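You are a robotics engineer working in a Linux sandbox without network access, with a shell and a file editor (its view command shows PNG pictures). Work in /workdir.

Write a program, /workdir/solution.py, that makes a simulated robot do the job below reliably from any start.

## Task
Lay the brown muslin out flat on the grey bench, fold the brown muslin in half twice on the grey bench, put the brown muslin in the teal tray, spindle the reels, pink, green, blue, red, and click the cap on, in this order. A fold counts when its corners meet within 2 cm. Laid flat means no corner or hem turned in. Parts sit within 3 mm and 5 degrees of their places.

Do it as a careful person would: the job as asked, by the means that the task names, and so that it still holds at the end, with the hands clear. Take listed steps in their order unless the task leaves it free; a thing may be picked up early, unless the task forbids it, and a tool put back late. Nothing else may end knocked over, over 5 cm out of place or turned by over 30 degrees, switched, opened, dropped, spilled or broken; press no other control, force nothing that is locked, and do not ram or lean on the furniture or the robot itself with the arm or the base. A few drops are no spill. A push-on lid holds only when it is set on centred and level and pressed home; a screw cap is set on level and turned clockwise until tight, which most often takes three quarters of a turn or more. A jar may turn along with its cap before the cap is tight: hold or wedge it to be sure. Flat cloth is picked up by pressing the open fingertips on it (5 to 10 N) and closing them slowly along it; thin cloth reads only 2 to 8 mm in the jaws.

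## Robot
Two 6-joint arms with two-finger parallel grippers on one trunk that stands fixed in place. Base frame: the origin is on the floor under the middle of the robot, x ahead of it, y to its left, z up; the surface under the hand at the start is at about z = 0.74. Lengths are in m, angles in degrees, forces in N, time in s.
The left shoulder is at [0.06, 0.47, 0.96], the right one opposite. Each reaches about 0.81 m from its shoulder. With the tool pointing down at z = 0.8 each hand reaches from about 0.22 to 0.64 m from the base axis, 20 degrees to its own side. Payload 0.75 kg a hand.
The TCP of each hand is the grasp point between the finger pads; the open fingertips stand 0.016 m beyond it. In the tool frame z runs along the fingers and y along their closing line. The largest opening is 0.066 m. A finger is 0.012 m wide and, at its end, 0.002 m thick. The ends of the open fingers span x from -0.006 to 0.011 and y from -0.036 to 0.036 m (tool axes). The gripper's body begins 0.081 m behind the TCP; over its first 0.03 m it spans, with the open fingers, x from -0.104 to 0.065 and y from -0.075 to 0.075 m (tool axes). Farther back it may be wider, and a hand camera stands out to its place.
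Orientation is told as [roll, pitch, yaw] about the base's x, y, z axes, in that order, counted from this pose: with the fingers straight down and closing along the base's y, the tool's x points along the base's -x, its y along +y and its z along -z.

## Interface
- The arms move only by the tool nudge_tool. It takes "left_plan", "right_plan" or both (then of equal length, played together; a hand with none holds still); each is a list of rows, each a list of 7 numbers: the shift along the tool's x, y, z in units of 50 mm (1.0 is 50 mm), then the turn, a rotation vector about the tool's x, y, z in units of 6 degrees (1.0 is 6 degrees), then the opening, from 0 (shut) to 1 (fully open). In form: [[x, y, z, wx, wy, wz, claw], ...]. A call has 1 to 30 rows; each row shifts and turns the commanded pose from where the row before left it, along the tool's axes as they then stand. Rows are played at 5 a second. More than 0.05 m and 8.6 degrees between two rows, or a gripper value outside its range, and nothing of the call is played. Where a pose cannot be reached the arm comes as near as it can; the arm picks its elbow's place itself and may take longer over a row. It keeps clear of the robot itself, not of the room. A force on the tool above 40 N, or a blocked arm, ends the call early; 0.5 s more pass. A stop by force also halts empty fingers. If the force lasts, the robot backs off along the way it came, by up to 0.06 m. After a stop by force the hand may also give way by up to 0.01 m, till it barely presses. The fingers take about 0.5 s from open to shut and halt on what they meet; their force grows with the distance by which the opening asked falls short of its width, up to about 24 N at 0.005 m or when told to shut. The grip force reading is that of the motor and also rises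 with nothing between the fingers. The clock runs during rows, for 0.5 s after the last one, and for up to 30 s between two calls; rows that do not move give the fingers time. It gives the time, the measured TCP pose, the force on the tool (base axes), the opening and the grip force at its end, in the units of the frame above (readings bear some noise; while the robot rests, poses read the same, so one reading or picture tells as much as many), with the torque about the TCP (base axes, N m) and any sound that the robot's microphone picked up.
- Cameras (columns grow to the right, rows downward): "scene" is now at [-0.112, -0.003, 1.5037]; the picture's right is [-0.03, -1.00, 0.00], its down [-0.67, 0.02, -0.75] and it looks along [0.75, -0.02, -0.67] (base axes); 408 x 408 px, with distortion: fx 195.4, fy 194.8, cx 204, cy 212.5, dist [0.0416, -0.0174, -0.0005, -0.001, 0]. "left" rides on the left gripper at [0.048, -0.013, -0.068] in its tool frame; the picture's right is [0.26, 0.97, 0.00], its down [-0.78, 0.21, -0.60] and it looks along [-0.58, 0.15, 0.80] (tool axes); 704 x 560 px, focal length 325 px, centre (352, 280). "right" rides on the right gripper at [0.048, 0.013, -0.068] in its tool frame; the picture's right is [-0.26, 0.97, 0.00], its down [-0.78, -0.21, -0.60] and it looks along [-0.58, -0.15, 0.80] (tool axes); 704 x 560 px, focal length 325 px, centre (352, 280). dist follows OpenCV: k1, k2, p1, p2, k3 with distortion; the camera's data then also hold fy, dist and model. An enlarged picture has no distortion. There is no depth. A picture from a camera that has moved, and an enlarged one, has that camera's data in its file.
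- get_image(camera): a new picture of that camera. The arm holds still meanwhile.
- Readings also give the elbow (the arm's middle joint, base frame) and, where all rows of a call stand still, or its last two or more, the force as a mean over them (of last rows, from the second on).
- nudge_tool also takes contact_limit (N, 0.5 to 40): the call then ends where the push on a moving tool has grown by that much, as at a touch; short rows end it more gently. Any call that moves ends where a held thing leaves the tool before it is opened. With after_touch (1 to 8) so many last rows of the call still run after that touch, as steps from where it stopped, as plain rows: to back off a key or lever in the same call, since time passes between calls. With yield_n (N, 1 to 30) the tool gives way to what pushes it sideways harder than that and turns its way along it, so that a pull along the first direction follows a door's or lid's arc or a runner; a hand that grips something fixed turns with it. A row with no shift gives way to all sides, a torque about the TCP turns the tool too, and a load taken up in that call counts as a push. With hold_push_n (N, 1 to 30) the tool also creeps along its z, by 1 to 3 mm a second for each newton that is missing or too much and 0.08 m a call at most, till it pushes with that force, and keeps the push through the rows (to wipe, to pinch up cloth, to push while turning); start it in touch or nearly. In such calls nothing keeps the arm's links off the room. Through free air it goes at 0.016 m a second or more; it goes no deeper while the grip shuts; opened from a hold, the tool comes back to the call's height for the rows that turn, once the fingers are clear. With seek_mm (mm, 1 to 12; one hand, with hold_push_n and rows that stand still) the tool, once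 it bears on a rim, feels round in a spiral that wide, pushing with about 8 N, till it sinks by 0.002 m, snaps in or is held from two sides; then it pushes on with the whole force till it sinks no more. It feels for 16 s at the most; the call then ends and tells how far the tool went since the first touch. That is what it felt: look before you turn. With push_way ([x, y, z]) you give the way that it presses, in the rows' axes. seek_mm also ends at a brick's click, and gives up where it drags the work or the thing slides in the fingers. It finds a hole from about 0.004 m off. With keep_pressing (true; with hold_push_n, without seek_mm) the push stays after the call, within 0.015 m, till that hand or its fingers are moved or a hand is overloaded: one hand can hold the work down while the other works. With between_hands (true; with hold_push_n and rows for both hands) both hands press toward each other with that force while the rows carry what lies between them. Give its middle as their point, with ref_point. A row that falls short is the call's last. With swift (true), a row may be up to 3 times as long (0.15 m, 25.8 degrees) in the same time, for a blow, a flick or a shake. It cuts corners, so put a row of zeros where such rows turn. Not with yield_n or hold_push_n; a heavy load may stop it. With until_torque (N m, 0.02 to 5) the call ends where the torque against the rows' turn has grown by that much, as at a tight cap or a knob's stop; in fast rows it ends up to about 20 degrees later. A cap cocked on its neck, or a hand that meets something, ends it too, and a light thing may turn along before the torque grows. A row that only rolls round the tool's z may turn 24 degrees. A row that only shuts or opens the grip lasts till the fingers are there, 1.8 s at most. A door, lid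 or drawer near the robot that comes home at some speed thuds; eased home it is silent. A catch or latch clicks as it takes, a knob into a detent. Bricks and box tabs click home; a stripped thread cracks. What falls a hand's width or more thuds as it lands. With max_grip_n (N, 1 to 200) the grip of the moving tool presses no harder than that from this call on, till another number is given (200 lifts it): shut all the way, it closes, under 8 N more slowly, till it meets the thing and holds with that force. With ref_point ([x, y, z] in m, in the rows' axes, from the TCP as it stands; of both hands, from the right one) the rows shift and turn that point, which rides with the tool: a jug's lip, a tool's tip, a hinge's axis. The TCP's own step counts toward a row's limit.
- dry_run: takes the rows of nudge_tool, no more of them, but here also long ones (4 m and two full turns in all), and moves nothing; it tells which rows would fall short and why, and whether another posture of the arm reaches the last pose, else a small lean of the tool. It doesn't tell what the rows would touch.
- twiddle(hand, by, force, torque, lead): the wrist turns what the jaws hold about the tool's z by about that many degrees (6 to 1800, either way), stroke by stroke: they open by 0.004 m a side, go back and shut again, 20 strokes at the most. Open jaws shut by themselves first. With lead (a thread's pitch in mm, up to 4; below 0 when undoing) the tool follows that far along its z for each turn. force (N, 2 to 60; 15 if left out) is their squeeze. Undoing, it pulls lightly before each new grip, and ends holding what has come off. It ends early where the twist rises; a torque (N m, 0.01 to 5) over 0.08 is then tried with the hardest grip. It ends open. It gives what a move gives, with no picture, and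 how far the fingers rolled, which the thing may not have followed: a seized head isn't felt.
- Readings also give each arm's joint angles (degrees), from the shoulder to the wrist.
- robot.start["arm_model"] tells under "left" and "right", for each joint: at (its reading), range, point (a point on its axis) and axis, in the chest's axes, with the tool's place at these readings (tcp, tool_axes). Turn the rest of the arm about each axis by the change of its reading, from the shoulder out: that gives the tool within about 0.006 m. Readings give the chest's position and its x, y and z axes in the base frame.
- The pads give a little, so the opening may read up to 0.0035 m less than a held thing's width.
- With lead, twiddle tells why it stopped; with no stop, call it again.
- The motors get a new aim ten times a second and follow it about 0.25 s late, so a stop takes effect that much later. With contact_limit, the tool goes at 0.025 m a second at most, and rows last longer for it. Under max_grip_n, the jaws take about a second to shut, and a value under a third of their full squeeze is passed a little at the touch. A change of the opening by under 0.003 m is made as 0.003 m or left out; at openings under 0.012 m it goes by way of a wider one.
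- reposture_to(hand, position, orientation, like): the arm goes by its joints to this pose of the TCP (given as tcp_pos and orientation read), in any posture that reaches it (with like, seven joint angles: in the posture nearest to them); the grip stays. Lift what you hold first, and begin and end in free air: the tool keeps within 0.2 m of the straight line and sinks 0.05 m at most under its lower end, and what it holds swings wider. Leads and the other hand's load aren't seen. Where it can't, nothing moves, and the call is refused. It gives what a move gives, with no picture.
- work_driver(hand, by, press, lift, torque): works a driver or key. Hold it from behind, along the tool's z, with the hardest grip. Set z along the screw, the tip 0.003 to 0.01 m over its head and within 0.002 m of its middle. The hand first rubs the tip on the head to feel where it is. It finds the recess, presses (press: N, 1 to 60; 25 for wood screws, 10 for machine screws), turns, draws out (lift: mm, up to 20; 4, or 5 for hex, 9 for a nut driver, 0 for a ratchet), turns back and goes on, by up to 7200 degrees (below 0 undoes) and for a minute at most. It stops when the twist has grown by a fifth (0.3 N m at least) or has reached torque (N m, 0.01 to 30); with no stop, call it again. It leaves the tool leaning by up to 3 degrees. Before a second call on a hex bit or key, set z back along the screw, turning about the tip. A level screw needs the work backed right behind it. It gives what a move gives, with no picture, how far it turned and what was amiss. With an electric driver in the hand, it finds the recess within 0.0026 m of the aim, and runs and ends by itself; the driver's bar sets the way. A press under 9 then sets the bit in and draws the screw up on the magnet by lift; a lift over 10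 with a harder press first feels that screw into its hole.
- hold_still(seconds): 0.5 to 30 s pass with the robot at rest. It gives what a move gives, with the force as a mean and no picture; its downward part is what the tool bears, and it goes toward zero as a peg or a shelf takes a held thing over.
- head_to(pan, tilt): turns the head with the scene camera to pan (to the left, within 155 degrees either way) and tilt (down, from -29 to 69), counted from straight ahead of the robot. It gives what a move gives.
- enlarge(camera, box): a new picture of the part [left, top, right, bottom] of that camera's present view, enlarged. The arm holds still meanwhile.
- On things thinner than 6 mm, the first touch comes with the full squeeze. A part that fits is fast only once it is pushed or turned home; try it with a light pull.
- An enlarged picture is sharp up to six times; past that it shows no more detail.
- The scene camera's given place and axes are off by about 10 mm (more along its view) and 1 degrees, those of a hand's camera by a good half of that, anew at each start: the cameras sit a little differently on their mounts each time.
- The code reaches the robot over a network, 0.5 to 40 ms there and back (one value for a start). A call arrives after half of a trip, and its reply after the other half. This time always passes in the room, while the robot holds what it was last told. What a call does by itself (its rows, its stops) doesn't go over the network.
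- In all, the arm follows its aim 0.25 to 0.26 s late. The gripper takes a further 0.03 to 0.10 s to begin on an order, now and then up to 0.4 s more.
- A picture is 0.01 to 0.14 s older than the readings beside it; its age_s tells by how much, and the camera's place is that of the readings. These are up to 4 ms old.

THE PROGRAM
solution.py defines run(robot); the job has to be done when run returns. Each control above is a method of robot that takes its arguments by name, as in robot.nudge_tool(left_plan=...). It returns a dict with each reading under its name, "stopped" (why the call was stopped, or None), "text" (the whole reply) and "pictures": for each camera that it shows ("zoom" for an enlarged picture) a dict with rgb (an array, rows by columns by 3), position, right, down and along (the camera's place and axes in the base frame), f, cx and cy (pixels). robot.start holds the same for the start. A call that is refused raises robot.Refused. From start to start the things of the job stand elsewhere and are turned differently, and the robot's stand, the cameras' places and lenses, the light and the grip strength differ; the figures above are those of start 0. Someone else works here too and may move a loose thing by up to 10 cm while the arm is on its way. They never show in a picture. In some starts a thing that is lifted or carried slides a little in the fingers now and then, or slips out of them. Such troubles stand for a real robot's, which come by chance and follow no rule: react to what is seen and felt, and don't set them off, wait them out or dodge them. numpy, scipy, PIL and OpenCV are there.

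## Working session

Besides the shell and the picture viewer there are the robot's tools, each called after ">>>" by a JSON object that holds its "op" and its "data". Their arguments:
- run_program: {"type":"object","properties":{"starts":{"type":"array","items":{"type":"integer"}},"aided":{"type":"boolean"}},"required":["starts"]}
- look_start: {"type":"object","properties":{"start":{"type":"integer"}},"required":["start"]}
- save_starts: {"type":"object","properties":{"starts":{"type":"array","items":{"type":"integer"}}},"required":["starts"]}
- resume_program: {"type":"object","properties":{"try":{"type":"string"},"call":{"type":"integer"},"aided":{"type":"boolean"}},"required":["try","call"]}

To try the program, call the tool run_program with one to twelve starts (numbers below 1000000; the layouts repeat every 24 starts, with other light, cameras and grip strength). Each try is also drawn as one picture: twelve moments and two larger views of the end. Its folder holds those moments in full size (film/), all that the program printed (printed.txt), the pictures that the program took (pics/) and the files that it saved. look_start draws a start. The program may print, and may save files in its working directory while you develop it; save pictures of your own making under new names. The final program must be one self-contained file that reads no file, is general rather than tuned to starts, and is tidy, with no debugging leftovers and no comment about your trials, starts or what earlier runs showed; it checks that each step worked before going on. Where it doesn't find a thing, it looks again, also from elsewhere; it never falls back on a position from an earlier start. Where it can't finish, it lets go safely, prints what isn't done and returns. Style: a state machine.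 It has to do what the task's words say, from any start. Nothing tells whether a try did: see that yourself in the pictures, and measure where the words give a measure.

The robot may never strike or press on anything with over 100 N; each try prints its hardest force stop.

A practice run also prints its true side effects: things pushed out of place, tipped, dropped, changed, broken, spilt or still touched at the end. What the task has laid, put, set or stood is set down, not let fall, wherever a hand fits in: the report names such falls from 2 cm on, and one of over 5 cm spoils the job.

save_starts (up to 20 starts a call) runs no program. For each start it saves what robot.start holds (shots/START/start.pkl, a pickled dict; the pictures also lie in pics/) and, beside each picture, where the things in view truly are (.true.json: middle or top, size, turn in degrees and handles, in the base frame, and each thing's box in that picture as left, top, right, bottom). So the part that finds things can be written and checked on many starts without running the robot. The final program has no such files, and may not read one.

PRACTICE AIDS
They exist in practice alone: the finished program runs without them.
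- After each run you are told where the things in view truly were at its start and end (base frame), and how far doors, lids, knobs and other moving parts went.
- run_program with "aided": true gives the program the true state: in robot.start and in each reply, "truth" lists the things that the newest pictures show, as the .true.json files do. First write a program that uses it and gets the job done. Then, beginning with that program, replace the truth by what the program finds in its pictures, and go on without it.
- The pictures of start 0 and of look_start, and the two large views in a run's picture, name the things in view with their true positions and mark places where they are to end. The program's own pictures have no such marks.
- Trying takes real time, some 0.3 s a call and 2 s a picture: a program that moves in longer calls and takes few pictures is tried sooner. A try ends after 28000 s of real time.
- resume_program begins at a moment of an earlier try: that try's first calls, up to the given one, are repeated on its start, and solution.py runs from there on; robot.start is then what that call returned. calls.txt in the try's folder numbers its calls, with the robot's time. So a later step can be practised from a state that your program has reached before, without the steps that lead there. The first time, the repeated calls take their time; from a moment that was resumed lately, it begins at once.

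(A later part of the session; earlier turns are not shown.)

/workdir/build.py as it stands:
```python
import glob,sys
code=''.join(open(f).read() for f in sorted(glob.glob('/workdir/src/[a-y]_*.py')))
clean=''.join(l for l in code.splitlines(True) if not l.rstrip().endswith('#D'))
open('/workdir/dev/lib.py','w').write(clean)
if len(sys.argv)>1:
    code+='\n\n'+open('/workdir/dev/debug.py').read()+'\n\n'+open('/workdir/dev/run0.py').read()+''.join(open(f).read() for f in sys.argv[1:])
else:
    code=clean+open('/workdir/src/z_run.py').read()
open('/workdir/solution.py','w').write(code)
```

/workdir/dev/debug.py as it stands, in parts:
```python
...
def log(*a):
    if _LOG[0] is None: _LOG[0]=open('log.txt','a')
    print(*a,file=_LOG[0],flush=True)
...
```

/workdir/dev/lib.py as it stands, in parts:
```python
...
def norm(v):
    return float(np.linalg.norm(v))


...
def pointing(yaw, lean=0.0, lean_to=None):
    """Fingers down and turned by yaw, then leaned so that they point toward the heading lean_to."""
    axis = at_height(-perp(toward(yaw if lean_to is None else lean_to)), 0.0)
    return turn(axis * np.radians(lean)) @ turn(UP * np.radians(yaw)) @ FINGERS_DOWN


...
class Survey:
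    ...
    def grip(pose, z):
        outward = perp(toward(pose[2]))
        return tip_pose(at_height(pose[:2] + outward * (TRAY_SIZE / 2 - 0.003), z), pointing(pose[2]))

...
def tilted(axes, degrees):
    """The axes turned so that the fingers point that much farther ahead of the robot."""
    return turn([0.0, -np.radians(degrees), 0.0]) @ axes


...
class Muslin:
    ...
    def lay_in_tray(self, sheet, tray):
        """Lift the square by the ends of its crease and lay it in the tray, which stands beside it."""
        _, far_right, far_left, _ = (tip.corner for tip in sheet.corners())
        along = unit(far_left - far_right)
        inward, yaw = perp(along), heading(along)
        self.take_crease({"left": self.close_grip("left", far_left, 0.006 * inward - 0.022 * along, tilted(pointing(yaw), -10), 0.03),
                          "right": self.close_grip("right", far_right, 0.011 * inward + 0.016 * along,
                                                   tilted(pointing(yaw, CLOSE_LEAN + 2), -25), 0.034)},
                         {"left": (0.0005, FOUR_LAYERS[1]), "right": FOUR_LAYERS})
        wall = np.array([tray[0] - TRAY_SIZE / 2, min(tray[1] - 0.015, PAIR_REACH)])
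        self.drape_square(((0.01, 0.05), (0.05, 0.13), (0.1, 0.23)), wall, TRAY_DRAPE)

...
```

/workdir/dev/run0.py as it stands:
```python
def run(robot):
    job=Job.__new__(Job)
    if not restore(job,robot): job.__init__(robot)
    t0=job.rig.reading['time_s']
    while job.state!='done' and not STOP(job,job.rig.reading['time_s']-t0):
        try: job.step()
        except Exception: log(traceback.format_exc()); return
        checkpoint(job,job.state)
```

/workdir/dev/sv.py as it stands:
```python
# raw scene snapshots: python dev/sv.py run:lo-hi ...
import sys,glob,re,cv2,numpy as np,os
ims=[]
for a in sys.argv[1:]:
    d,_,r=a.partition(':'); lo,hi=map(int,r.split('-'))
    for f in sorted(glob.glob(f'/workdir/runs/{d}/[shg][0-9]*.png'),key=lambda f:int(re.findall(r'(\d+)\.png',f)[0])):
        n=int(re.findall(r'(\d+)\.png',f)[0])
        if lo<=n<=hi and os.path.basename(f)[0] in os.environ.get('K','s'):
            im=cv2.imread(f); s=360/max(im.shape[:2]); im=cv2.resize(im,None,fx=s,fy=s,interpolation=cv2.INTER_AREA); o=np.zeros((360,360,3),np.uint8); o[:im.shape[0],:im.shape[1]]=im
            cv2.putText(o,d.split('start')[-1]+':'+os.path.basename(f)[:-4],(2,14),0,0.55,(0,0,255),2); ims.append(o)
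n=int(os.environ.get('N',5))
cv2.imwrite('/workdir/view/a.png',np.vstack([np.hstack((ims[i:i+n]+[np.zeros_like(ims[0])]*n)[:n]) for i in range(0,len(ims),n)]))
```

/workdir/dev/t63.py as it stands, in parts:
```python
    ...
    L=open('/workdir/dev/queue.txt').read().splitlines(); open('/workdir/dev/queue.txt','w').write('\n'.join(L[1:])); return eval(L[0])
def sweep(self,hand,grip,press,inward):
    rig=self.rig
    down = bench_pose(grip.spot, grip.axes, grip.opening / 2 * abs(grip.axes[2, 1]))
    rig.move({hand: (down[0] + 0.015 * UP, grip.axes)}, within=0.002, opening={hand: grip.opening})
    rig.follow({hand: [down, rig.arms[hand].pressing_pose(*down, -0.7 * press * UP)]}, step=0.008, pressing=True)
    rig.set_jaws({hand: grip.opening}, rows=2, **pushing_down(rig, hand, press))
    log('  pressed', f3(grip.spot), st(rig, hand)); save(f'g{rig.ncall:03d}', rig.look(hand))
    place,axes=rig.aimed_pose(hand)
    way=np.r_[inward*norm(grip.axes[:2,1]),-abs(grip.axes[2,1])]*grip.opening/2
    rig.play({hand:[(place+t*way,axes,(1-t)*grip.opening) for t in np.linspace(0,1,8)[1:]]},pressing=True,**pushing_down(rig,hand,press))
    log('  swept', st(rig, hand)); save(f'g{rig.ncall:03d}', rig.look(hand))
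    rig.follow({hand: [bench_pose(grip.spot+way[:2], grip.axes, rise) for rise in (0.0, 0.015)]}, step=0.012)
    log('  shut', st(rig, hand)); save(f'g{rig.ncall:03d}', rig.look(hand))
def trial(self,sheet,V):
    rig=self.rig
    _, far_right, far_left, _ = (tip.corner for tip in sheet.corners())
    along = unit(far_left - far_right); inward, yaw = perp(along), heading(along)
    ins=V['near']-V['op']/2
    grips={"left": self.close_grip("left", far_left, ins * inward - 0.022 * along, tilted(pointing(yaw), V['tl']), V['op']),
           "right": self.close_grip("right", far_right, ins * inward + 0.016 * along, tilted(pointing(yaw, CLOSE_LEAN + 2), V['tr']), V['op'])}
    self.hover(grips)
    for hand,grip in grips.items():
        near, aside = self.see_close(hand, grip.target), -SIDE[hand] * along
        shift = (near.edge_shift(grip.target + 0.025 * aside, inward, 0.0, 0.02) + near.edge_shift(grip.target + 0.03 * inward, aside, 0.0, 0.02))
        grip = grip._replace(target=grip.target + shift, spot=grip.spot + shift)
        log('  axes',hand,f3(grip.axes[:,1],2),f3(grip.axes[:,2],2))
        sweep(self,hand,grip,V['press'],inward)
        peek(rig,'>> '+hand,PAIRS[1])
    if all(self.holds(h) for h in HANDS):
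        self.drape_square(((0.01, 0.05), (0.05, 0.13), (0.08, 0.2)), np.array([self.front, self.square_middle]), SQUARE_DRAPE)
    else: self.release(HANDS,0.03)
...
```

View /workdir/view/a.png

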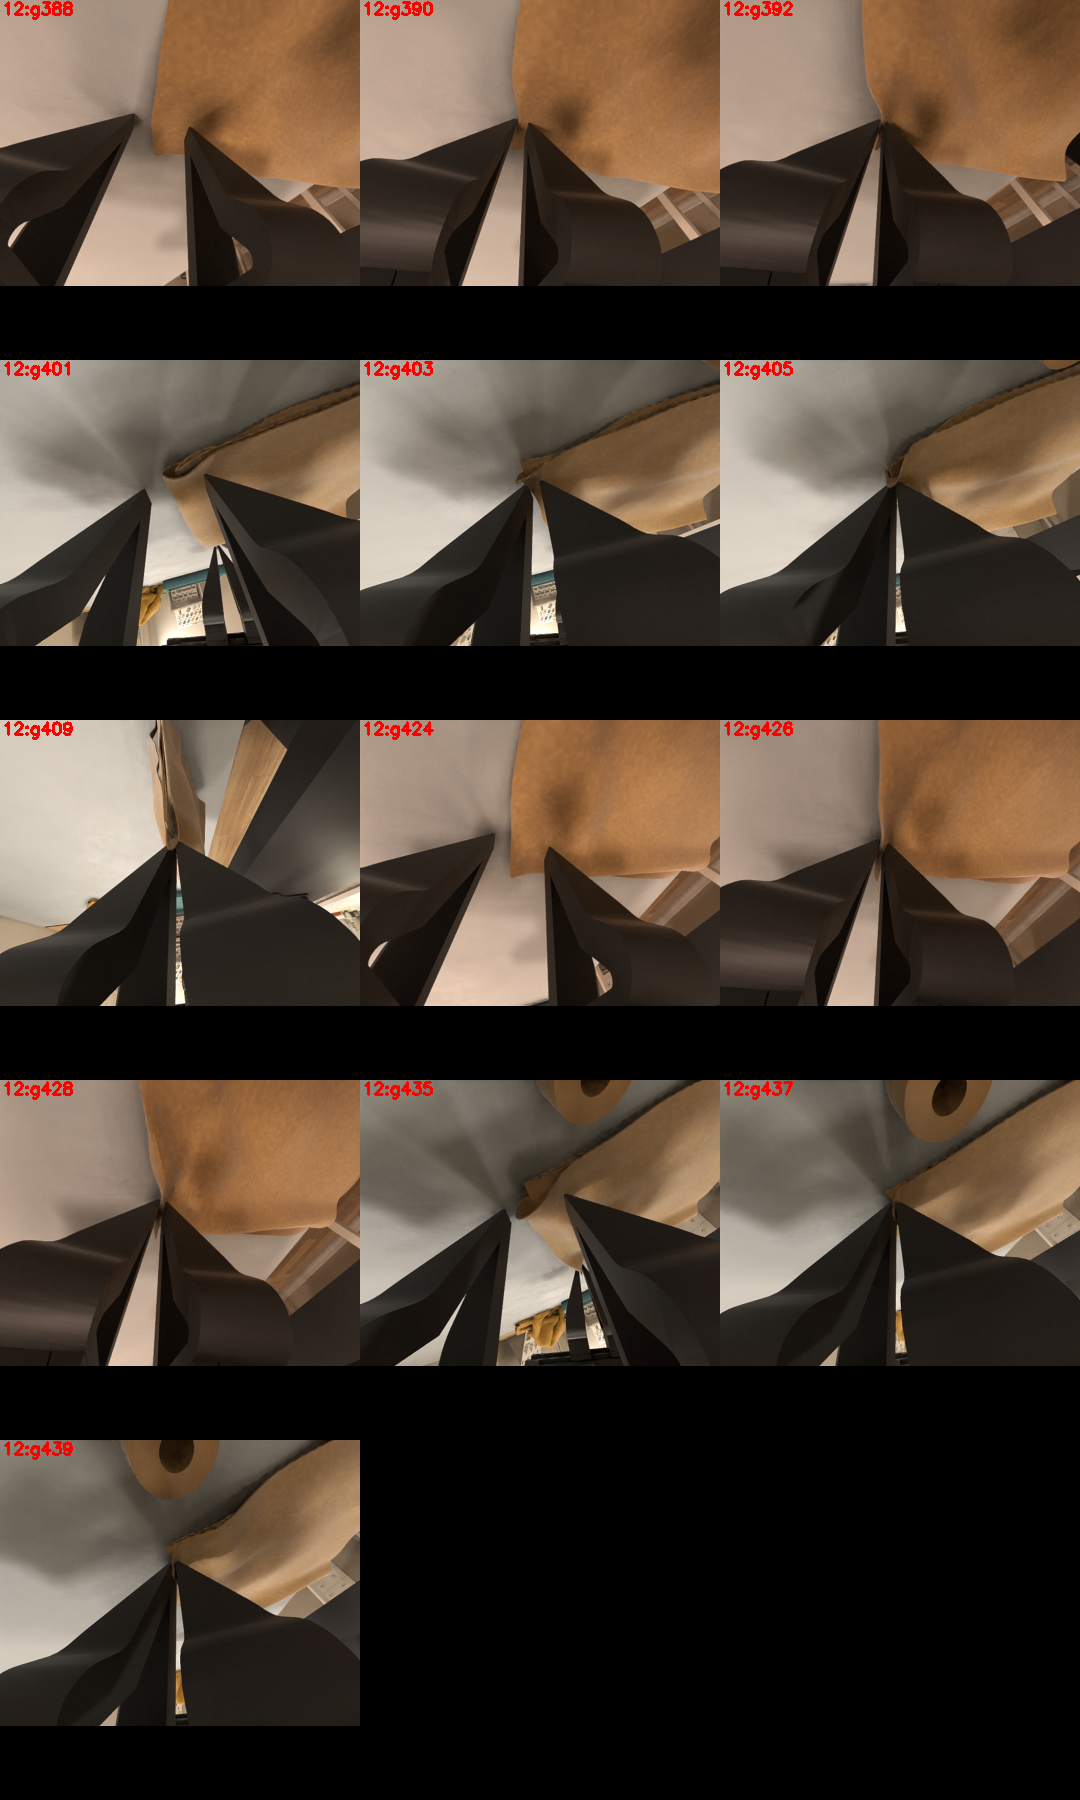

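```bash
cd /workdir && for d in $(ls -d runs/1[3-5]*_start* | sort -V); do if grep -q "gripped3" $d/log.txt 2>/dev/null; then echo "== $d"; grep -E "^   (laid|left|right|lifted) \[|lifted w|home|checkpoint .* stow|shut \[.*right" $d/log.txt | tail -14 | cut -c1-150 | sed 's/ low .*top/ top/'; fi; done | tail -150
```

```text
== runs/139_start12
  shut [338 t537.3] right tip[0.2957, 0.0981, 0.7472] lean24 F[0.7, 4.3, 0.1] w0.0032
   lifted [-2.0, -15.0, -1.0] [5.0, -13.0, 1.0] [2.0, -9.0, 0.0] top 0.957
  lifted w 0.0018 0.0032 [0.152, 0.001, 0.005]
   laid [-2.0, -1.0, -7.0] [3.0, 2.0, -7.0] [-2.0, 2.0, -5.0] top 0.756
== checkpoint 363 stow 573.9
== checkpoint 400 stow 614.5
== checkpoint 457 stow 674.3
  shut [490 t706.2] right tip[0.4276, -0.0058, 0.7479] lean25 F[1.6, 1.9, 7.6] w0.0027
== checkpoint 500 stow 715.8
  shut [526 t746.7] right tip[0.4248, 0.0117, 0.7479] lean24 F[-1.9, -3.0, 6.1] w0.0032
   lifted [-17.0, 53.0, -88.0] [-17.0, 54.0, -89.0] [4.0, 19.0, -1.0] top 0.984
  lifted w 0.0026 0.003 [-0.027, 0.141, -0.003]
== runs/145_start1
  shut [387 t629.8] right tip[0.4664, -0.0823, 0.758] lean36 F[7.0, 5.2, -2.7] w0.0
  shut [396 t640.5] right tip[0.4637, -0.083, 0.7587] lean37 F[4.3, 2.7, -2.7] w0.0108
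   right [2.0, -1.0, -3.0] [11.0, -4.0, 1.0] [1.0, 4.0, -1.0] top 0.778
   lifted [15.0, -48.0, 28.0] [18.0, -55.0, 51.0] [4.0, 5.0, 1.0] top 0.988
  lifted w 0.0028 0.0108 [-0.007, 0.141, 0.003]
   laid [34.0, -80.0, -39.0] [54.0, -88.0, -39.0] [-2.0, 15.0, -4.0] top 0.785
  shut [484 t796.5] right tip[0.3965, 0.0795, 0.7692] lean18 F[4.4, 7.7, -3.2] w0.0025
  shut [545 t892.6] right tip[0.4414, -0.0164, 0.7634] lean0 F[0.7, 1.0, -2.2] w0.0018
  shut [594 t968.3] right tip[0.4396, -0.03, 0.768] lean0 F[6.1, 7.0, -0.7] w0.0018
  shut [631 t1027.0] right tip[0.3557, -0.0397, 0.7628] lean0 F[0.3, 1.5, -3.2] w0.0018
  shut [667 t1094.6] right tip[0.4755, -0.0389, 0.7652] lean6 F[6.2, 5.8, -1.9] w0.0023
   lifted [26.0, 349.0, -7.0] [9.0, 334.0, 0.0] top 0.958
  shut [703 t1144.4] right tip[0.3742, 0.0579, 0.7468] lean24 F[0.8, 0.5, 6.1] w0.0
  shut [717 t1160.7] right tip[0.3747, 0.0594, 0.7466] lean25 F[-0.1, -2.8, 7.0] w0.003
== runs/145_start9
   laid [-5.0, -7.0, 1.0] [14.0, -9.0, 7.0] [-5.0, 3.0, 0.0] top 0.759
== checkpoint 380 stow 618.6
   left [-5.0, -7.0, 1.0] [13.0, -9.0, 7.0] [-4.0, 2.0, 1.0] top 0.772
  shut [402 t649.3] right tip[0.4225, -0.04, 0.7626] lean37 F[6.3, 4.2, -3.0] w0.0026
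   right [-5.0, -6.0, 1.0] [18.0, -10.0, 7.0] [-4.0, 3.0, 1.0] top 0.776
   lifted [-4.0, -7.0, -4.0] [-14.0, -11.0, 27.0] [-5.0, 0.0, -3.0] top 0.987
  lifted w 0.0029 0.0026 [-0.011, 0.134, -0.001]
   laid [-3.0, -11.0, 0.0] [21.0, -15.0, 8.0] [-4.0, 4.0, 0.0] top 0.774
  shut [495 t834.0] right tip[0.3297, 0.1356, 0.7719] lean27 F[2.4, 8.1, -2.5] w0.002
  shut [539 t905.8] right tip[0.386, 0.0864, 0.7687] lean24 F[2.8, 6.7, -2.8] w0.0022
  shut [592 t986.0] right tip[0.38, -0.0274, 0.7604] lean0 F[0.3, -0.4, -2.3] w0.002
  shut [627 t1048.3] right tip[0.3164, -0.0116, 0.763] lean0 F[0.4, 1.3, -2.1] w0.002
  shut [662 t1110.7] right tip[0.3156, -0.0149, 0.7619] lean0 F[-0.3, 0.0, -2.7] w0.002
  shut [699 t1174.7] right tip[0.3047, 0.0201, 0.7608] lean1 F[0.4, 3.3, -2.1] w0.0018
== runs/145_start12
  shut [521 t834.7] right tip[0.4195, -0.0506, 0.7608] lean0 F[2.1, 1.3, -3.7] w0.0019
   lifted [-2.0, 9.0, -1.0] [-17.0, 0.0, -14.0] top 0.958
  shut [556 t885.3] right tip[0.2965, 0.1012, 0.7468] lean25 F[2.2, 7.8, -0.3] w0.0034
   lifted [-12.0, 5.0, 0.0] [-10.0, 3.0, 3.0] [-9.0, -8.0, 6.0] top 0.958
  lifted w 0.0018 0.0034 [0.153, 0.002, 0.001]
   laid [-3.0, -7.0, 3.0] [-1.0, -3.0, 2.0] [5.0, -7.0, -4.0] top 0.757
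== checkpoint 582 stow 922.3
   left [9.0, -2.0, 0.0] [-1.0, 0.0, 1.0] [4.0, -7.0, -6.0] top 0.777
  shut [605 t952.4] right tip[0.3942, -0.0322, 0.7597] lean37 F[5.6, 4.1, -3.1] w0.0062
   right [13.0, -5.0, 0.0] [-2.0, -1.0, 2.0] [3.0, -8.0, -5.0] top 0.787
   lifted [-2.0, -4.0, 17.0] [-3.0, -3.0, 3.0] [9.0, -7.0, 4.0] top 1.011
  lifted w 0.0022 0.0029 [0.006, 0.119, -0.003]
   laid [10.0, 3.0, -1.0] [-5.0, 17.0, -1.0] [3.0, -5.0, -7.0] top 0.774
home [[0.409, 0.19, 0.752], [0.394, 0.204, 0.752], [0.399, 0.188, 0.753], [0.403, 0.184, 0.746]]
== runs/145_start14
  shut [284 t455.8] right tip[0.4748, -0.0395, 0.7625] lean6 F[2.6, 1.7, -1.9] w0.0023
   lifted [16.0, 348.0, -1.0] [18.0, 342.0, 2.0] top 0.959
  shut [314 t503.1] right tip[0.3517, 0.059, 0.7474] lean24 F[0.2, 1.5, 6.1] w0.007
   lifted [-1.0, 14.0, -5.0] [4.0, -1.0, -2.0] [-2.0, 13.0, 12.0] top 0.964
  lifted w 0.0025 0.0031 [0.153, 0.003, 0.001]
   laid [-6.0, -1.0, 1.0] [-3.0, 3.0, 0.0] [7.0, -4.0, 2.0] top 0.751
== checkpoint 340 stow 541.3
   left [-6.0, 5.0, 1.0] [-2.0, 4.0, 1.0] [9.0, 3.0, 3.0] top 0.779
  shut [359 t565.8] right tip[0.4699, -0.0781, 0.7647] lean37 F[6.1, 4.3, -4.5] w0.0031
   right [-6.0, 4.0, 1.0] [-3.0, 4.0, 0.0] [9.0, 3.0, 3.0] top 0.781
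   lifted [-11.0, 10.0, -3.0] [-1.0, 3.0, -1.0] [-13.0, 13.0, 13.0] top 0.993
  lifted w 0.0024 0.0031 [-0.012, 0.133, -0.003]
   laid [-7.0, 6.0, 2.0] [-3.0, 2.0, 0.0] [3.0, 6.0, 4.0] top 0.766
home [[0.258, 0.233, 0.748], [0.26, 0.227, 0.746], [0.262, 0.225, 0.746], [0.267, 0.228, 0.749]]
== runs/145_start17
  shut [605 t962.9] right tip[0.4761, -0.0417, 0.7682] lean6 F[3.6, 5.4, -2.1] w0.002
   lifted [-11.0, -1.0, -1.0] [-7.0, -3.0, 0.0] top 0.966
  shut [641 t1013.2] right tip[0.3437, 0.0596, 0.7469] lean24 F[0.3, 0.5, 3.0] w0.0031
   lifted [-2.0, 15.0, 3.0] [-2.0, 6.0, 0.0] [-1.0, -2.0, 3.0] top 0.96
  lifted w 0.0031 0.0031 [0.152, 0.0, 0.005]
   laid [3.0, -2.0, 5.0] [-1.0, -2.0, 1.0] [4.0, -2.0, -2.0] top 0.752
== checkpoint 679 stow 1068.3
   left [2.0, -1.0, 5.0] [-1.0, -2.0, 1.0] [3.0, -2.0, -2.0] top 0.771
  shut [701 t1092.3] right tip[0.4638, -0.0805, 0.7615] lean37 F[5.6, 2.8, -1.8] w0.0031
   right [3.0, -2.0, 4.0] [-1.0, -2.0, 0.0] [3.0, -2.0, -2.0] top 0.774
   lifted [-13.0, -3.0, 4.0] [-5.0, -0.0, -1.0] [4.0, 4.0, 1.0] top 0.991
  lifted w 0.0027 0.0027 [-0.017, 0.135, 0.008]
   laid [-0.0, 2.0, 5.0] [-2.0, 1.0, 1.0] [1.0, 0.0, -1.0] top 0.76
home [[0.39, 0.18, 0.753], [0.389, 0.179, 0.748], [0.39, 0.179, 0.747], [0.392, 0.179, 0.746]]
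== runs/155_start7
  shut [275 t421.3] right tip[0.3706, -0.0482, 0.762] lean0 F[0.1, 0.2, -2.5] w0.0018
  shut [313 t480.7] right tip[0.4837, -0.0497, 0.7661] lean6 F[2.2, 1.6, -2.7] w0.0018
   lifted [24.0, 347.0, -10.0] [10.0, 347.0, 2.0] top 0.958
  pleat shut [348 t525.6] right tip[0.3509, 0.0623, 0.7487] lean24 F[1.2, 2.4, 1.8] w0.0026 [156, 159, 162, 157]
   lifted [-7.0, 23.0, 4.0] [1.0, -11.0, 7.0] [1.0, 18.0, -1.0] top 0.95
  lifted w 0.0021 0.0026 [0.141, 0.0, 0.001]
   laid [-1.0, -6.0, 13.0] [4.0, -2.0, 0.0] [-4.0, -3.0, 8.0] top 0.756
== checkpoint 376 stow 565.8
   left [1.0, -3.0, 13.0] [3.0, -2.0, 0.0] [-3.0, -1.0, 9.0] top 0.779
  shut [396 t595.5] right tip[0.4595, -0.0947, 0.7593] lean36 F[5.9, 3.5, -2.4] w0.003
   right [1.0, -3.0, 12.0] [3.0, -2.0, 0.0] [-3.0, -1.0, 8.0] top 0.783
   lifted [-24.0, -1.0, -2.0] [9.0, -0.0, 4.0] [-22.0, 0.0, -3.0] top 0.992
  lifted w 0.0027 0.0029 [-0.012, 0.133, 0.003]
   laid [-2.0, 2.0, 12.0] [2.0, -2.0, 0.0] [-1.0, 1.0, 9.0] top 0.76
== runs/155_start10
   laid [-7.0, 4.0, 1.0] [-5.0, 12.0, 1.0] [-8.0, 3.0, 6.0] top 0.754
== checkpoint 293 stow 429.1
   left [-6.0, 4.0, 2.0] [-4.0, 12.0, 1.0] [-6.0, 4.0, 7.0] top 0.772
  shut [312 t451.0] right tip[0.4522, -0.0897, 0.7591] lean36 F[3.1, 1.4, -3.0] w0.0
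  shut [321 t460.0] right tip[0.4551, -0.0919, 0.7595] lean35 F[5.8, 3.0, -1.2] w0.0
  shut [329 t468.3] right tip[0.4605, -0.0923, 0.7577] lean35 F[3.1, 2.2, -2.0] w0.0
  shut [340 t478.8] right tip[0.4525, -0.0929, 0.7575] lean35 F[4.7, 3.0, -2.3] w0.0
== checkpoint 352 stow 493.7
   left [-5.0, 5.0, 2.0] [-3.0, 12.0, 1.0] [-3.0, 4.0, 7.0] top 0.774
  shut [373 t523.5] right tip[0.4637, -0.0933, 0.7622] lean34 F[5.6, 3.1, -2.5] w0.0025
   right [-5.0, 4.0, 2.0] [-4.0, 11.0, 1.0] [12.0, -5.0, 8.0] top 0.778
   lifted [-14.0, -3.0, 1.0] [-4.0, 4.0, 2.0] [-17.0, -15.0, 27.0] top 0.987
  lifted w 0.0025 0.0022 [0.006, 0.135, -0.001]
   laid [-1.0, -3.0, 2.0] [1.0, 4.0, 1.0] [17.0, -12.0, 8.0] top 0.762
```

```bash
cd /workdir && python - <<'EOF'
s=open('dev/t63.py').read()
s=s.replace("def sweep(self,hand,grip,press,inward):","def sweep(self,hand,grip,press,inward,V):")
s=s.replace("way=np.r_[inward*norm(grip.axes[:2,1]),-abs(grip.axes[2,1])]*grip.opening/2","way=np.r_[inward*V['shift'],-V['sink']*abs(grip.axes[2,1])*grip.opening/2]")
s=s.replace("sweep(self,hand,grip,V['press'],inward)","sweep(self,hand,grip,V['press'],inward,V)")
s=s.replace("ins=V['near']-V['op']/2","ins=V['ins']")
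s=s.replace("ins * inward - 0.022 * along, tilted(pointing(yaw), V['tl']), V['op'])","0.006 * inward - 0.022 * along, tilted(pointing(yaw), -10), 0.03)")
open('dev/t63.py','w').write(s)
EOF
cat > dev/queue.txt <<'EOF'
[dict(ins=0.015,op=0.044,tr=-25,press=4.0,shift=0.0,sink=1.0),dict(ins=0.011,op=0.034,tr=-25,press=4.0,shift=0.004,sink=1.0)]
EOF
python build.py dev/t63.py
```

```text
(no output)
```

>>> {"op": "resume_program", "data": {"try": "146_start12", "call": 341, "aided": true}}

```text
start 12: the program ran to its end; ended at 699 s after 111 calls; force stops 0; side effects: ck tray was pushed out of place; picture: runs/171_start12/film.png
truly, at the start (base frame, m): brown muslin middle [0.494, 0.033, 0.765], its own corners [[0.455, 0.028, 0.743], [0.511, -0.055, 0.751], [0.499, 0.109, 0.772], [0.479, 0.162, 0.741]], 17% lying open; grey bench top [0.63, 0.085, 0.74], turned -90.0 degrees; tray top [0.469, 0.299, 0.745], turned -88.0 degrees; pink lace reel middle [0.295, -0.105, 0.756], turned 167.0 degrees; green lace reel middle [0.37, -0.334, 0.756], turned 179.0 degrees; blue lace reel middle [0.344, -0.193, 0.76], turned -66.0 degrees; red lace reel middle [0.32, -0.268, 0.76], turned -90.0 degrees; wooden end cap middle [0.37, -0.09, 0.749], turned -159.0 degrees; small project board middle [0.42, -0.22, 0.744], turned -90.0 degrees; reel spindle middle [0.51, -0.195, 0.805], turned -90.0 degrees; teal tray middle [0.469, 0.299, 0.755], turned -88.0 degrees
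truly, at the end (base frame, m): brown muslin middle [0.326, 0.041, 0.743], its own corners [[0.222, -0.02, 0.74], [0.217, -0.014, 0.741], [0.272, -0.069, 0.741], [0.251, -0.046, 0.741]], 29% lying open; grey bench top [0.63, 0.085, 0.74], turned -90.0 degrees; tray top [0.367, 0.623, 0.745], turned -90.0 degrees; pink lace reel middle [0.295, -0.105, 0.756], turned 167.0 degrees; green lace reel middle [0.37, -0.334, 0.756], turned 179.0 degrees; blue lace reel middle [0.344, -0.193, 0.76], turned -66.0 degrees; red lace reel middle [0.32, -0.268, 0.76], turned -90.0 degrees; wooden end cap middle [0.37, -0.09, 0.749], turned -159.0 degrees; teal tray middle [0.367, 0.623, 0.755], turned -90.0 degrees; small project board middle [0.42, -0.22, 0.744], turned -90.0 degrees; reel spindle middle [0.51, -0.195, 0.805], turned -90.0 degrees; yellow t-shirt middle [0.593, 0.6, 0.772], its own corners (two of the hem, then the upper outer ends) [[0.514, 0.595, 0.741], [0.586, 0.603, 0.741], [0.642, 0.501, 0.741], [0.538, 0.676, 0.741]], the middle of its top edge [0.677, 0.577, 0.745], 20% lying open
```

```bash
cd /workdir && cut -c1-170 runs/171_start12/log.txt && K=g N=4 python dev/sv.py 171_start12:378-460
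```

```text
restore /workdir/runs/146_start12/ck_0341_fold_twice.pkl 0.0002
s342 share 0.51 (0.282,-0.072 a96 c1.7 b4.6) (0.448,-0.068 a103 c1.8 b2.4) (0.463,0.280 a85 c1.1 b0.0) (0.284,0.281 a95 c0.8 b0.0)
     true [[0.285, -0.071, 0.748], [0.298, -0.073, 0.741], [0.283, 0.278, 0.748], [0.285, 0.283, 0.741]] open 0.5 top 0.756
  pressed edge [0.444, 0.106] yaw 1 [350 t551.6] left tip[0.4435, 0.1058, 0.7445] lean0 F[-2.2, 1.5, 9.0] w0.0419
  shut [352 t560.5] left tip[0.4437, 0.1037, 0.7622] lean0 F[-0.6, -0.8, -2.2] w0.0018
s355 share 0.46 (0.334,-0.056 a94 c1.6 b4.9) (0.507,-0.059 a105 c1.9 b2.4) (0.492,0.265 a84 c0.6 b0.0) (0.313,0.238 a95 c0.5 b0.0)
     true [[0.335, -0.055, 0.748], [0.348, -0.057, 0.741], [0.313, 0.233, 0.748], [0.311, 0.24, 0.741]] open 0.44 top 0.773
  pleat 0.057
  pleat shut [366 t579.4] right tip[0.349, 0.0926, 0.747] lean25 F[1.3, 3.0, 5.1] w0.0029
   ridge [-13.0, 2.0, 7.0] [1.0, 12.0, -7.0] low [0.352, -0.059] [0.308, 0.219] top 0.767
== checkpoint 368 gripped2 579.4
   lifted [40.0, -18.0, -38.0] [55.0, -13.0, -36.0] [12.0, -6.0, -15.0] low [0.328, 0.105] [0.328, 0.105] [0.328, 0.105] top 0.952
  lifted w 0.0018 0.0026 [0.143, 0.009, 0.008]
   laid [-40.0, 41.0, -3.0] [-39.0, 46.0, -2.0] [-18.0, 15.0, -2.0] low [0.263, -0.076] [0.263, -0.076] [0.263, -0.076] top 0.766
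>> {'ins': 0.015, 'op': 0.044, 'tr': -25, 'press': 4.0, 'shift': 0.0, 'sink': 1.0}
s379 share 0.29 (0.313,-0.097 a172 c5.7 b26.4) (0.418,-0.051 a96 c1.8 b3.1) (0.401,0.120 a115 c2.2 b6.1) (0.240,0.138 a94 c0.8 b0.0)
     true [[0.223, -0.035, 0.74], [0.224, -0.03, 0.741], [0.263, -0.076, 0.743], [0.245, -0.061, 0.741]] open 0.28 top 0.766
   folded 2 [-62.0, -4.0, -14.0, 70.0] 1.15
>> folded False
  axes left [-0.98, -0.1, 0.17] [-0.17, 0.0, -0.98]
  pressed [0.391, 0.106] [386 t609.8] left tip[0.3913, 0.1056, 0.7458] lean9 F[0.6, -0.8, 9.1] w0.0294
  swept [388 t617.1] left tip[0.3908, 0.1049, 0.7457] lean10 F[0.1, -1.7, 10.3] w0.0074
  shut [390 t618.3] left tip[0.3908, 0.1024, 0.7611] lean10 F[3.7, -3.8, -2.4] w0.0026
   >> left [-39.0, 42.0, -3.0] [-38.0, 46.0, -2.0] [-18.0, 15.0, -2.0] low [0.265, -0.07] [0.265, -0.07] [0.265, -0.07] top 0.775
  axes right [-0.9, -0.1, 0.42] [-0.42, 0.44, -0.8]
  pressed [0.399, -0.036] [397 t622.8] right tip[0.4006, -0.0363, 0.7545] lean36 F[2.7, 3.9, 8.7] w0.043
  swept [399 t624.8] right tip[0.4027, -0.0387, 0.7474] lean36 F[-4.3, -3.7, 7.0] w0.0035
  shut [401 t626.2] right tip[0.3985, -0.0371, 0.7605] lean37 F[4.5, 3.9, -3.0] w0.0034
   >> right [-46.0, 46.0, 0.0] [-46.0, 50.0, 0.0] [-22.0, 18.0, 0.0] low [0.275, -0.075] [0.275, -0.075] [0.275, -0.075] top 0.776
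   lifted [-2.0, 46.0, -52.0] [-2.0, 47.0, -53.0] [-6.0, 17.0, -21.0] low [0.311, -0.07] [0.311, -0.07] [0.311, -0.07] top 0.959
  lifted w 0.0026 0.0034 [-0.008, 0.142, -0.001]
   laid [-47.0, 54.0, 0.0] [-47.0, 55.0, -1.0] [-20.0, 22.0, 0.0] low [0.269, -0.071] [0.269, -0.071] [0.269, -0.071] top 0.76
>> {'ins': 0.011, 'op': 0.034, 'tr': -25, 'press': 4.0, 'shift': 0.004, 'sink': 1.0}
s414 share 0.3 (0.227,0.016 a152 c6.0 b0.0) (0.417,-0.053 a102 c1.7 b0.0) (0.424,0.116 a107 c0.6 b3.9) (0.258,0.152 a97 c0.6 b0.0)
     true [[0.222, -0.017, 0.741], [0.222, -0.016, 0.74], [0.269, -0.071, 0.741], [0.249, -0.049, 0.741]] open 0.29 top 0.76
   folded 2 [26.0, -7.0, -6.0, -36.0] 1.19
>> folded False
  axes left [-0.98, 0.04, 0.17] [-0.17, 0.0, -0.98]
  pressed [0.404, 0.09] [423 t659.5] left tip[0.4056, 0.0909, 0.7458] lean9 F[-2.0, -0.2, 6.6] w0.0299
  swept [425 t671.1] left tip[0.4046, 0.0879, 0.7447] lean9 F[1.9, -3.2, 6.2] w0.0029
  shut [427 t672.3] left tip[0.4017, 0.0897, 0.7506] lean10 F[3.0, -2.5, -2.7] w0.0029
   >> left [-47.0, 54.0, 0.0] [-47.0, 55.0, -1.0] [-20.0, 21.0, 0.0] low [0.27, -0.069] [0.27, -0.069] [0.27, -0.069] top 0.768
  axes right [-0.91, 0.04, 0.42] [-0.36, 0.44, -0.82]
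   HANDS 0.017
  pressed [0.398, -0.037] [435 t677.5] right tip[0.3996, -0.0367, 0.7523] lean34 F[1.3, 2.2, 9.6] w0.0333
   HANDS 0.009
  swept [437 t679.5] right tip[0.399, -0.0407, 0.7462] lean34 F[0.3, -0.6, 8.5] w0.0034
   HANDS 0.011
  shut [439 t680.9] right tip[0.396, -0.0377, 0.7622] lean35 F[5.2, 3.4, -2.3] w0.0032
   >> right [-47.0, 53.0, 0.0] [-47.0, 54.0, -1.0] [-20.0, 22.0, 0.0] low [0.271, -0.07] [0.271, -0.07] [0.271, -0.07] top 0.775
   lifted [5.0, 39.0, -49.0] [-5.0, 53.0, -55.0] [-2.0, 14.0, -18.0] low [0.31, -0.061] [0.31, -0.061] [0.31, -0.061] top 0.958
  lifted w 0.0027 0.003 [0.004, 0.128, -0.003]
   laid [-50.0, 49.0, -1.0] [-55.0, 55.0, 0.0] [-21.0, 23.0, 0.0] low [0.27, -0.07] [0.27, -0.07] [0.27, -0.07] top 0.758
s452 share 0.3 (0.226,-0.004 a143 c3.7 b0.0) (0.417,-0.046 a101 c1.0 b2.3) (0.419,0.121 a101 c1.0 b0.0) (0.248,0.152 a96 c0.6 b1.8)
     true [[0.22, -0.021, 0.74], [0.215, -0.015, 0.741], [0.27, -0.07, 0.741], [0.249, -0.047, 0.741]] open 0.29 top 0.758
== checkpoint 452 fetch_tray 698.6
```

View /workdir/view/a.png

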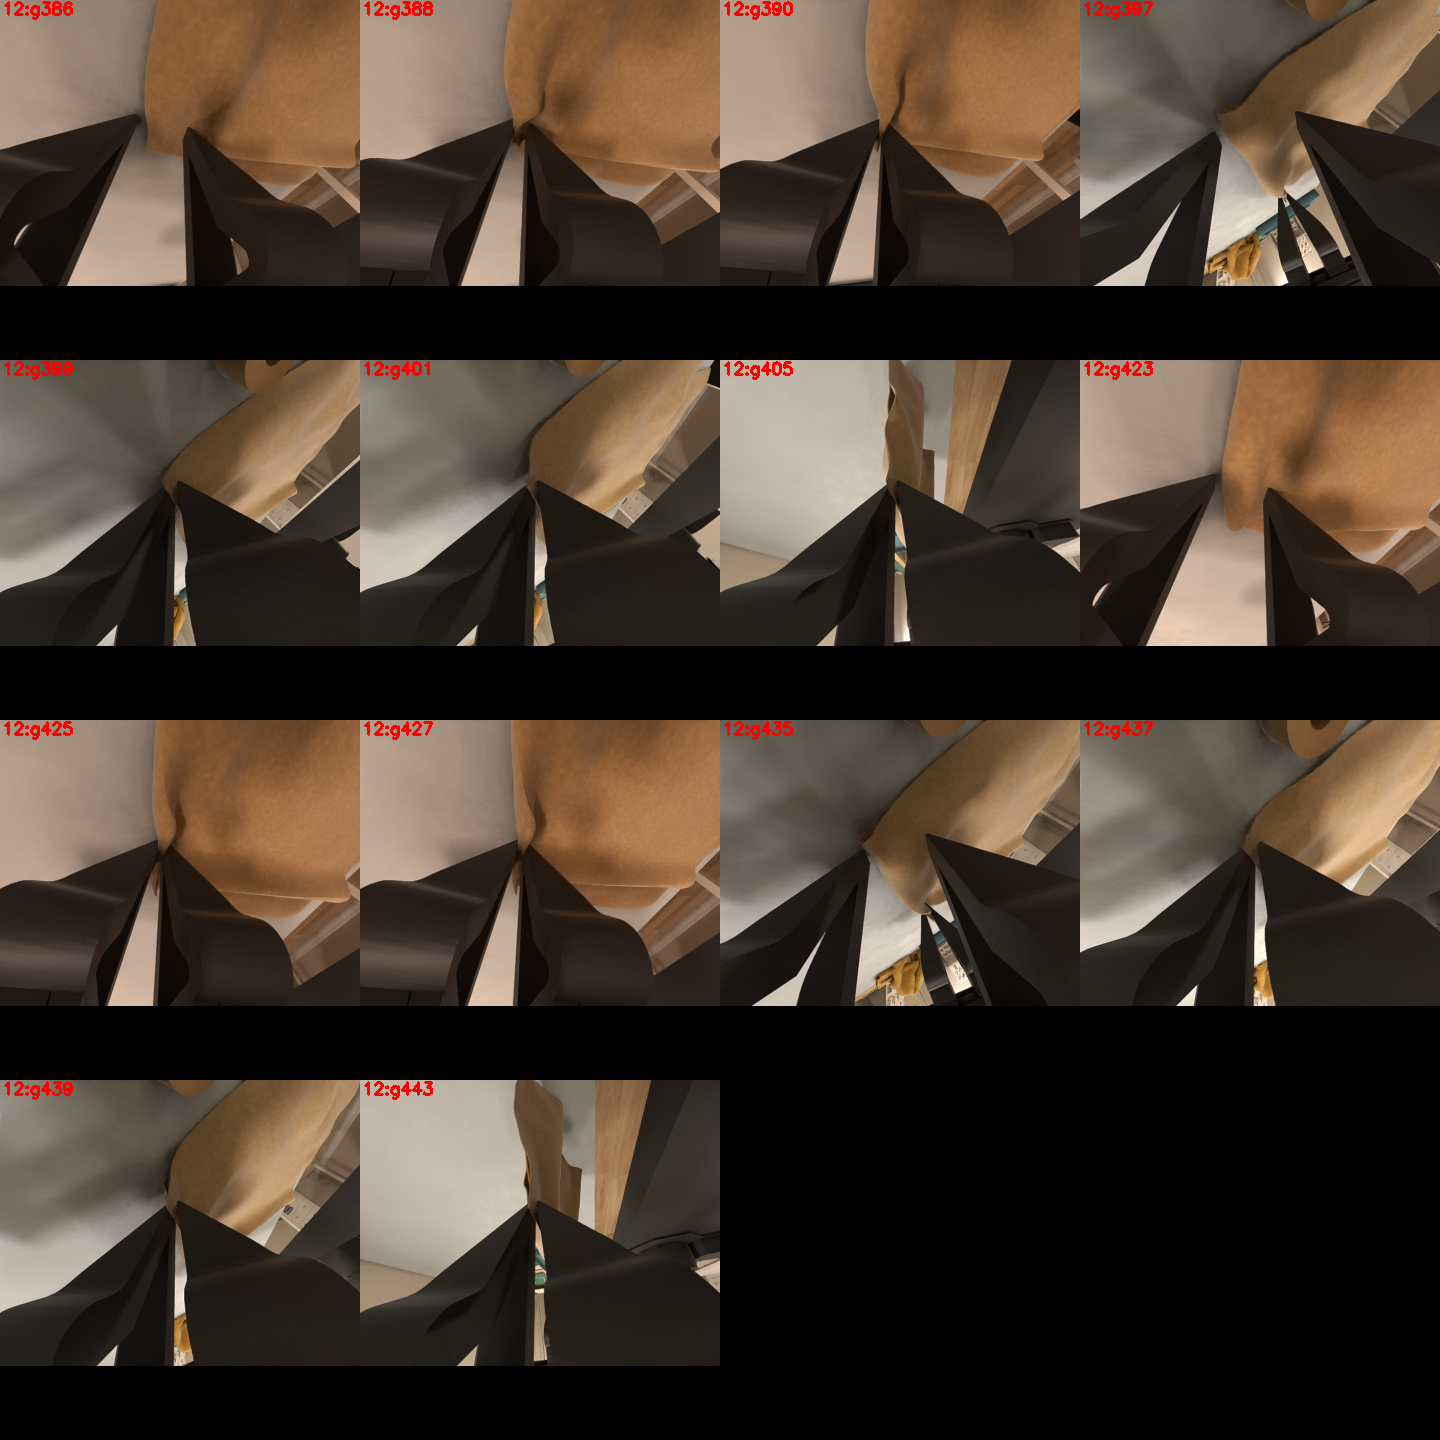

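```bash
cd /workdir && cat > dev/pl.py <<'EOF'
import glob,re,sys,numpy as np
for pat in sys.argv[1:]:
  for d in sorted(glob.glob('/workdir/runs/'+pat)):
    try: L=open(d+'/log.txt').read().splitlines()
    except: continue
    S=[]
    for i,l in enumerate(L):
        if re.match(r's\d+ share',l):
            c=np.array([[float(x) for x in m] for m in re.findall(r'\((-?[\d.]+),(-?[\d.]+) a',l)]); S.append((i,float(l.split()[2]),c))
    for (i,s0,a),(j,s1,b) in zip(S,S[1:]):
        if 0.46<s0<0.56 and 0.38<s1<0.52 and any('left tip' in l and 'shut' in l for l in L[i:j]) and j-i<12 and (b[1,0]+b[2,0]-a[1,0]-a[2,0])>0.02:
            nxt=[l for l in L[j:j+22] if l.startswith('   laid')]
            T=0.353-np.linalg.norm(b[0]-b[3])
            print(d.split('/')[-1],j,'T',round(T*1000),'mid',round(((b[0]+b[3]-a[0]-a[3])/2)[1]*1000),'dR',np.round((b[0]-a[0])*1000),'dL',np.round((b[3]-a[3])*1000),'far',np.round((b[1]-a[1])*1000),np.round((b[2]-a[2])*1000),nxt[0][7:].split('low')[0] if nxt else '')
EOF
python dev/pl.py '14[5-9]_start*' '15*_start*' '16[7-9]_start*' '17*_start*'
```

```text
145_start0 129 T 49 mid 2 dR [33. 28.] dL [ 51. -23.] far [29. 10.] [ 48. -17.]  [-1.0, -4.0, -3.0] [-1.0, 1.0, -1.0] [2.0, -4.0, 0.0] 
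145_start1 131 T 52 mid 1 dR [39. 30.] dL [ 35. -29.] far [34. 14.] [ 36. -10.]  [3.0, -2.0, -4.0] [10.0, -4.0, 0.0] [2.0, 3.0, -3.0] 
145_start1 299 T 35 mid -6 dR [43. 15.] dL [ 38. -26.] far [39.  8.] [ 42. -11.] 
145_start12 236 T 55 mid -6 dR [38. 24.] dL [ 32. -36.] far [33.  4.] [ 32. -13.]  [-3.0, -7.0, 3.0] [-1.0, -3.0, 2.0] [5.0, -7.0, -4.0] 
145_start14 131 T 53 mid 0 dR [39. 30.] dL [ 34. -30.] far [35. 14.] [ 32. -10.]  [-6.0, -1.0, 1.0] [-3.0, 3.0, 0.0] [7.0, -4.0, 2.0] 
145_start17 78 T 47 mid -4 dR [44. 21.] dL [ 39. -28.] far [37. 13.] [ 32. -13.] 
145_start17 253 T 54 mid -2 dR [33. 25.] dL [ 39. -29.] far [28.  6.] [ 38. -12.]  [3.0, -2.0, 5.0] [-1.0, -2.0, 1.0] [4.0, -2.0, -2.0] 
145_start2 148 T 12 mid 2 dR [49. 12.] dL [56. -9.] far [46. 11.] [ 53. -14.] 
145_start5 104 T 38 mid -5 dR [45. 16.] dL [ 34. -27.] far [43. 14.] [ 33. -13.] 
145_start8 309 T 38 mid -5 dR [46. 16.] dL [ 41. -26.] far [45. 10.] [ 42. -12.]  [-29.0, 210.0, -65.0] [16.0, -12.0, 0.0] [-36.0, 168.0, -53.0] 
145_start9 124 T 53 mid -1 dR [34. 28.] dL [ 32. -30.] far [33. 11.] [ 34. -12.]  [-5.0, -7.0, 1.0] [14.0, -9.0, 7.0] [-5.0, 3.0, 0.0] 
146_start12 18 T 11 mid -3 dR [24.  3.] dL [15. -8.] far [30. 21.] [ 16. -16.] 
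147_start12 6 T 10 mid -4 dR [20.  1.] dL [15. -9.] far [27. 19.] [ 18. -19.] 
149_start12 7 T 16 mid 0 dR [12.  8.] dL [14. -8.] far [20. 15.] [ 15. -18.]  [-52.0, 139.0, -22.0] [-19.0, 34.0, 2.0] [-79.0, 243.0, -35.0] 
150_start12 7 T 10 mid -3 dR [21.  2.] dL [17. -8.] far [27. 17.] [ 17. -19.] 
151_start12 8 T 13 mid -2 dR [12.  5.] dL [15. -8.] far [19. 14.] [ 16. -19.] 
152_start12 8 T 16 mid -4 dR [35.  4.] dL [ 27. -12.] far [39. 35.] [ 25. -34.] 
153_start12 7 T 8 mid -2 dR [14.  2.] dL [17. -6.] far [21. 14.] [ 17. -18.] 
154_start12 7 T 17 mid -1 dR [26.  8.] dL [28. -9.] far [32. 31.] [ 26. -34.] 
155_start10 92 T 3 mid 0 dR [12.  3.] dL [19. -4.] far [11. 15.] [ 14. -23.]  [-7.0, 4.0, 1.0] [-5.0, 12.0, 1.0] [-8.0, 3.0, 6.0] 
155_start13 161 T 0 mid 1 dR [16.  4.] dL [21. -3.] far [11. 18.] [ 21. -20.] 
155_start13 199 T 4 mid 2 dR [11.  3.] dL [17.  1.] far [15. 13.] [ 17. -16.] 
155_start16 152 T 3 mid -1 dR [15.  2.] dL [15. -4.] far [15. 18.] [ 13. -16.] 
155_start18 122 T 4 mid 0 dR [14.  5.] dL [21. -5.] far [14. 19.] [ 15. -19.] 
155_start19 129 T 3 mid -1 dR [15.  2.] dL [18. -4.] far [11. 16.] [ 19. -22.] 
155_start20 118 T 2 mid -1 dR [16.  3.] dL [13. -5.] far [12. 15.] [ 12. -16.]  [-49.0, 52.0, -3.0] [-32.0, 41.0, 0.0] [-19.0, 18.0, -3.0] 
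155_start23 98 T -2 mid 0 dR [19.  3.] dL [19. -3.] far [14. 14.] [ 17. -17.] 
155_start6 134 T 1 mid -1 dR [15.  3.] dL [20. -5.] far [12. 16.] [ 17. -22.] 
155_start6 173 T 5 mid 1 dR [13.  7.] dL [17. -6.] far [14. 16.] [ 17. -16.] 
155_start6 213 T 12 mid -2 dR [14.  4.] dL [19. -8.] far [20. 21.] [ 19. -18.] 
167_start12 9 T 48 mid -7 dR [48. 17.] dL [ 33. -31.] far [57. 14.] [33. -9.] 
167_start12 28 T 105 mid -11 dR [48. 22.] dL [ 35. -43.] far [47.  9.] [ 31. -14.] 
168_start12 9 T 73 mid -3 dR [35. 34.] dL [ 30. -39.] far [41. 12.] [ 29. -12.] 
168_start12 32 T 35 mid 6 dR [29. 23.] dL [ 59. -11.] far [43. -2.] [ 64. -27.] 
169_start12 9 T 49 mid -10 dR [52. 15.] dL [ 29. -35.] far [59. 12.] [ 29. -10.] 
169_start12 26 T 68 mid -17 dR [53.  1.] dL [ 39. -35.] far [52. 14.] [ 38. -20.] 
169_start12 43 T 88 mid -6 dR [49. 23.] dL [ 43. -34.] far [44. 20.] [ 39. -15.] 
170_start12 5 T 81 mid 0 dR [27. 41.] dL [ 29. -40.] far [32. 12.] [27. -9.]  [-7.0, -2.0, -9.0] [-12.0, 14.0, -9.0] [-7.0, 5.0, -2.0] 
171_start12 5 T 58 mid -14 dR [52. 16.] dL [ 29. -43.] far [59.  9.] [ 29. -15.]  [-40.0, 41.0, -3.0] [-39.0, 46.0, -2.0] [-18.0, 15.0, -2.0] 
```

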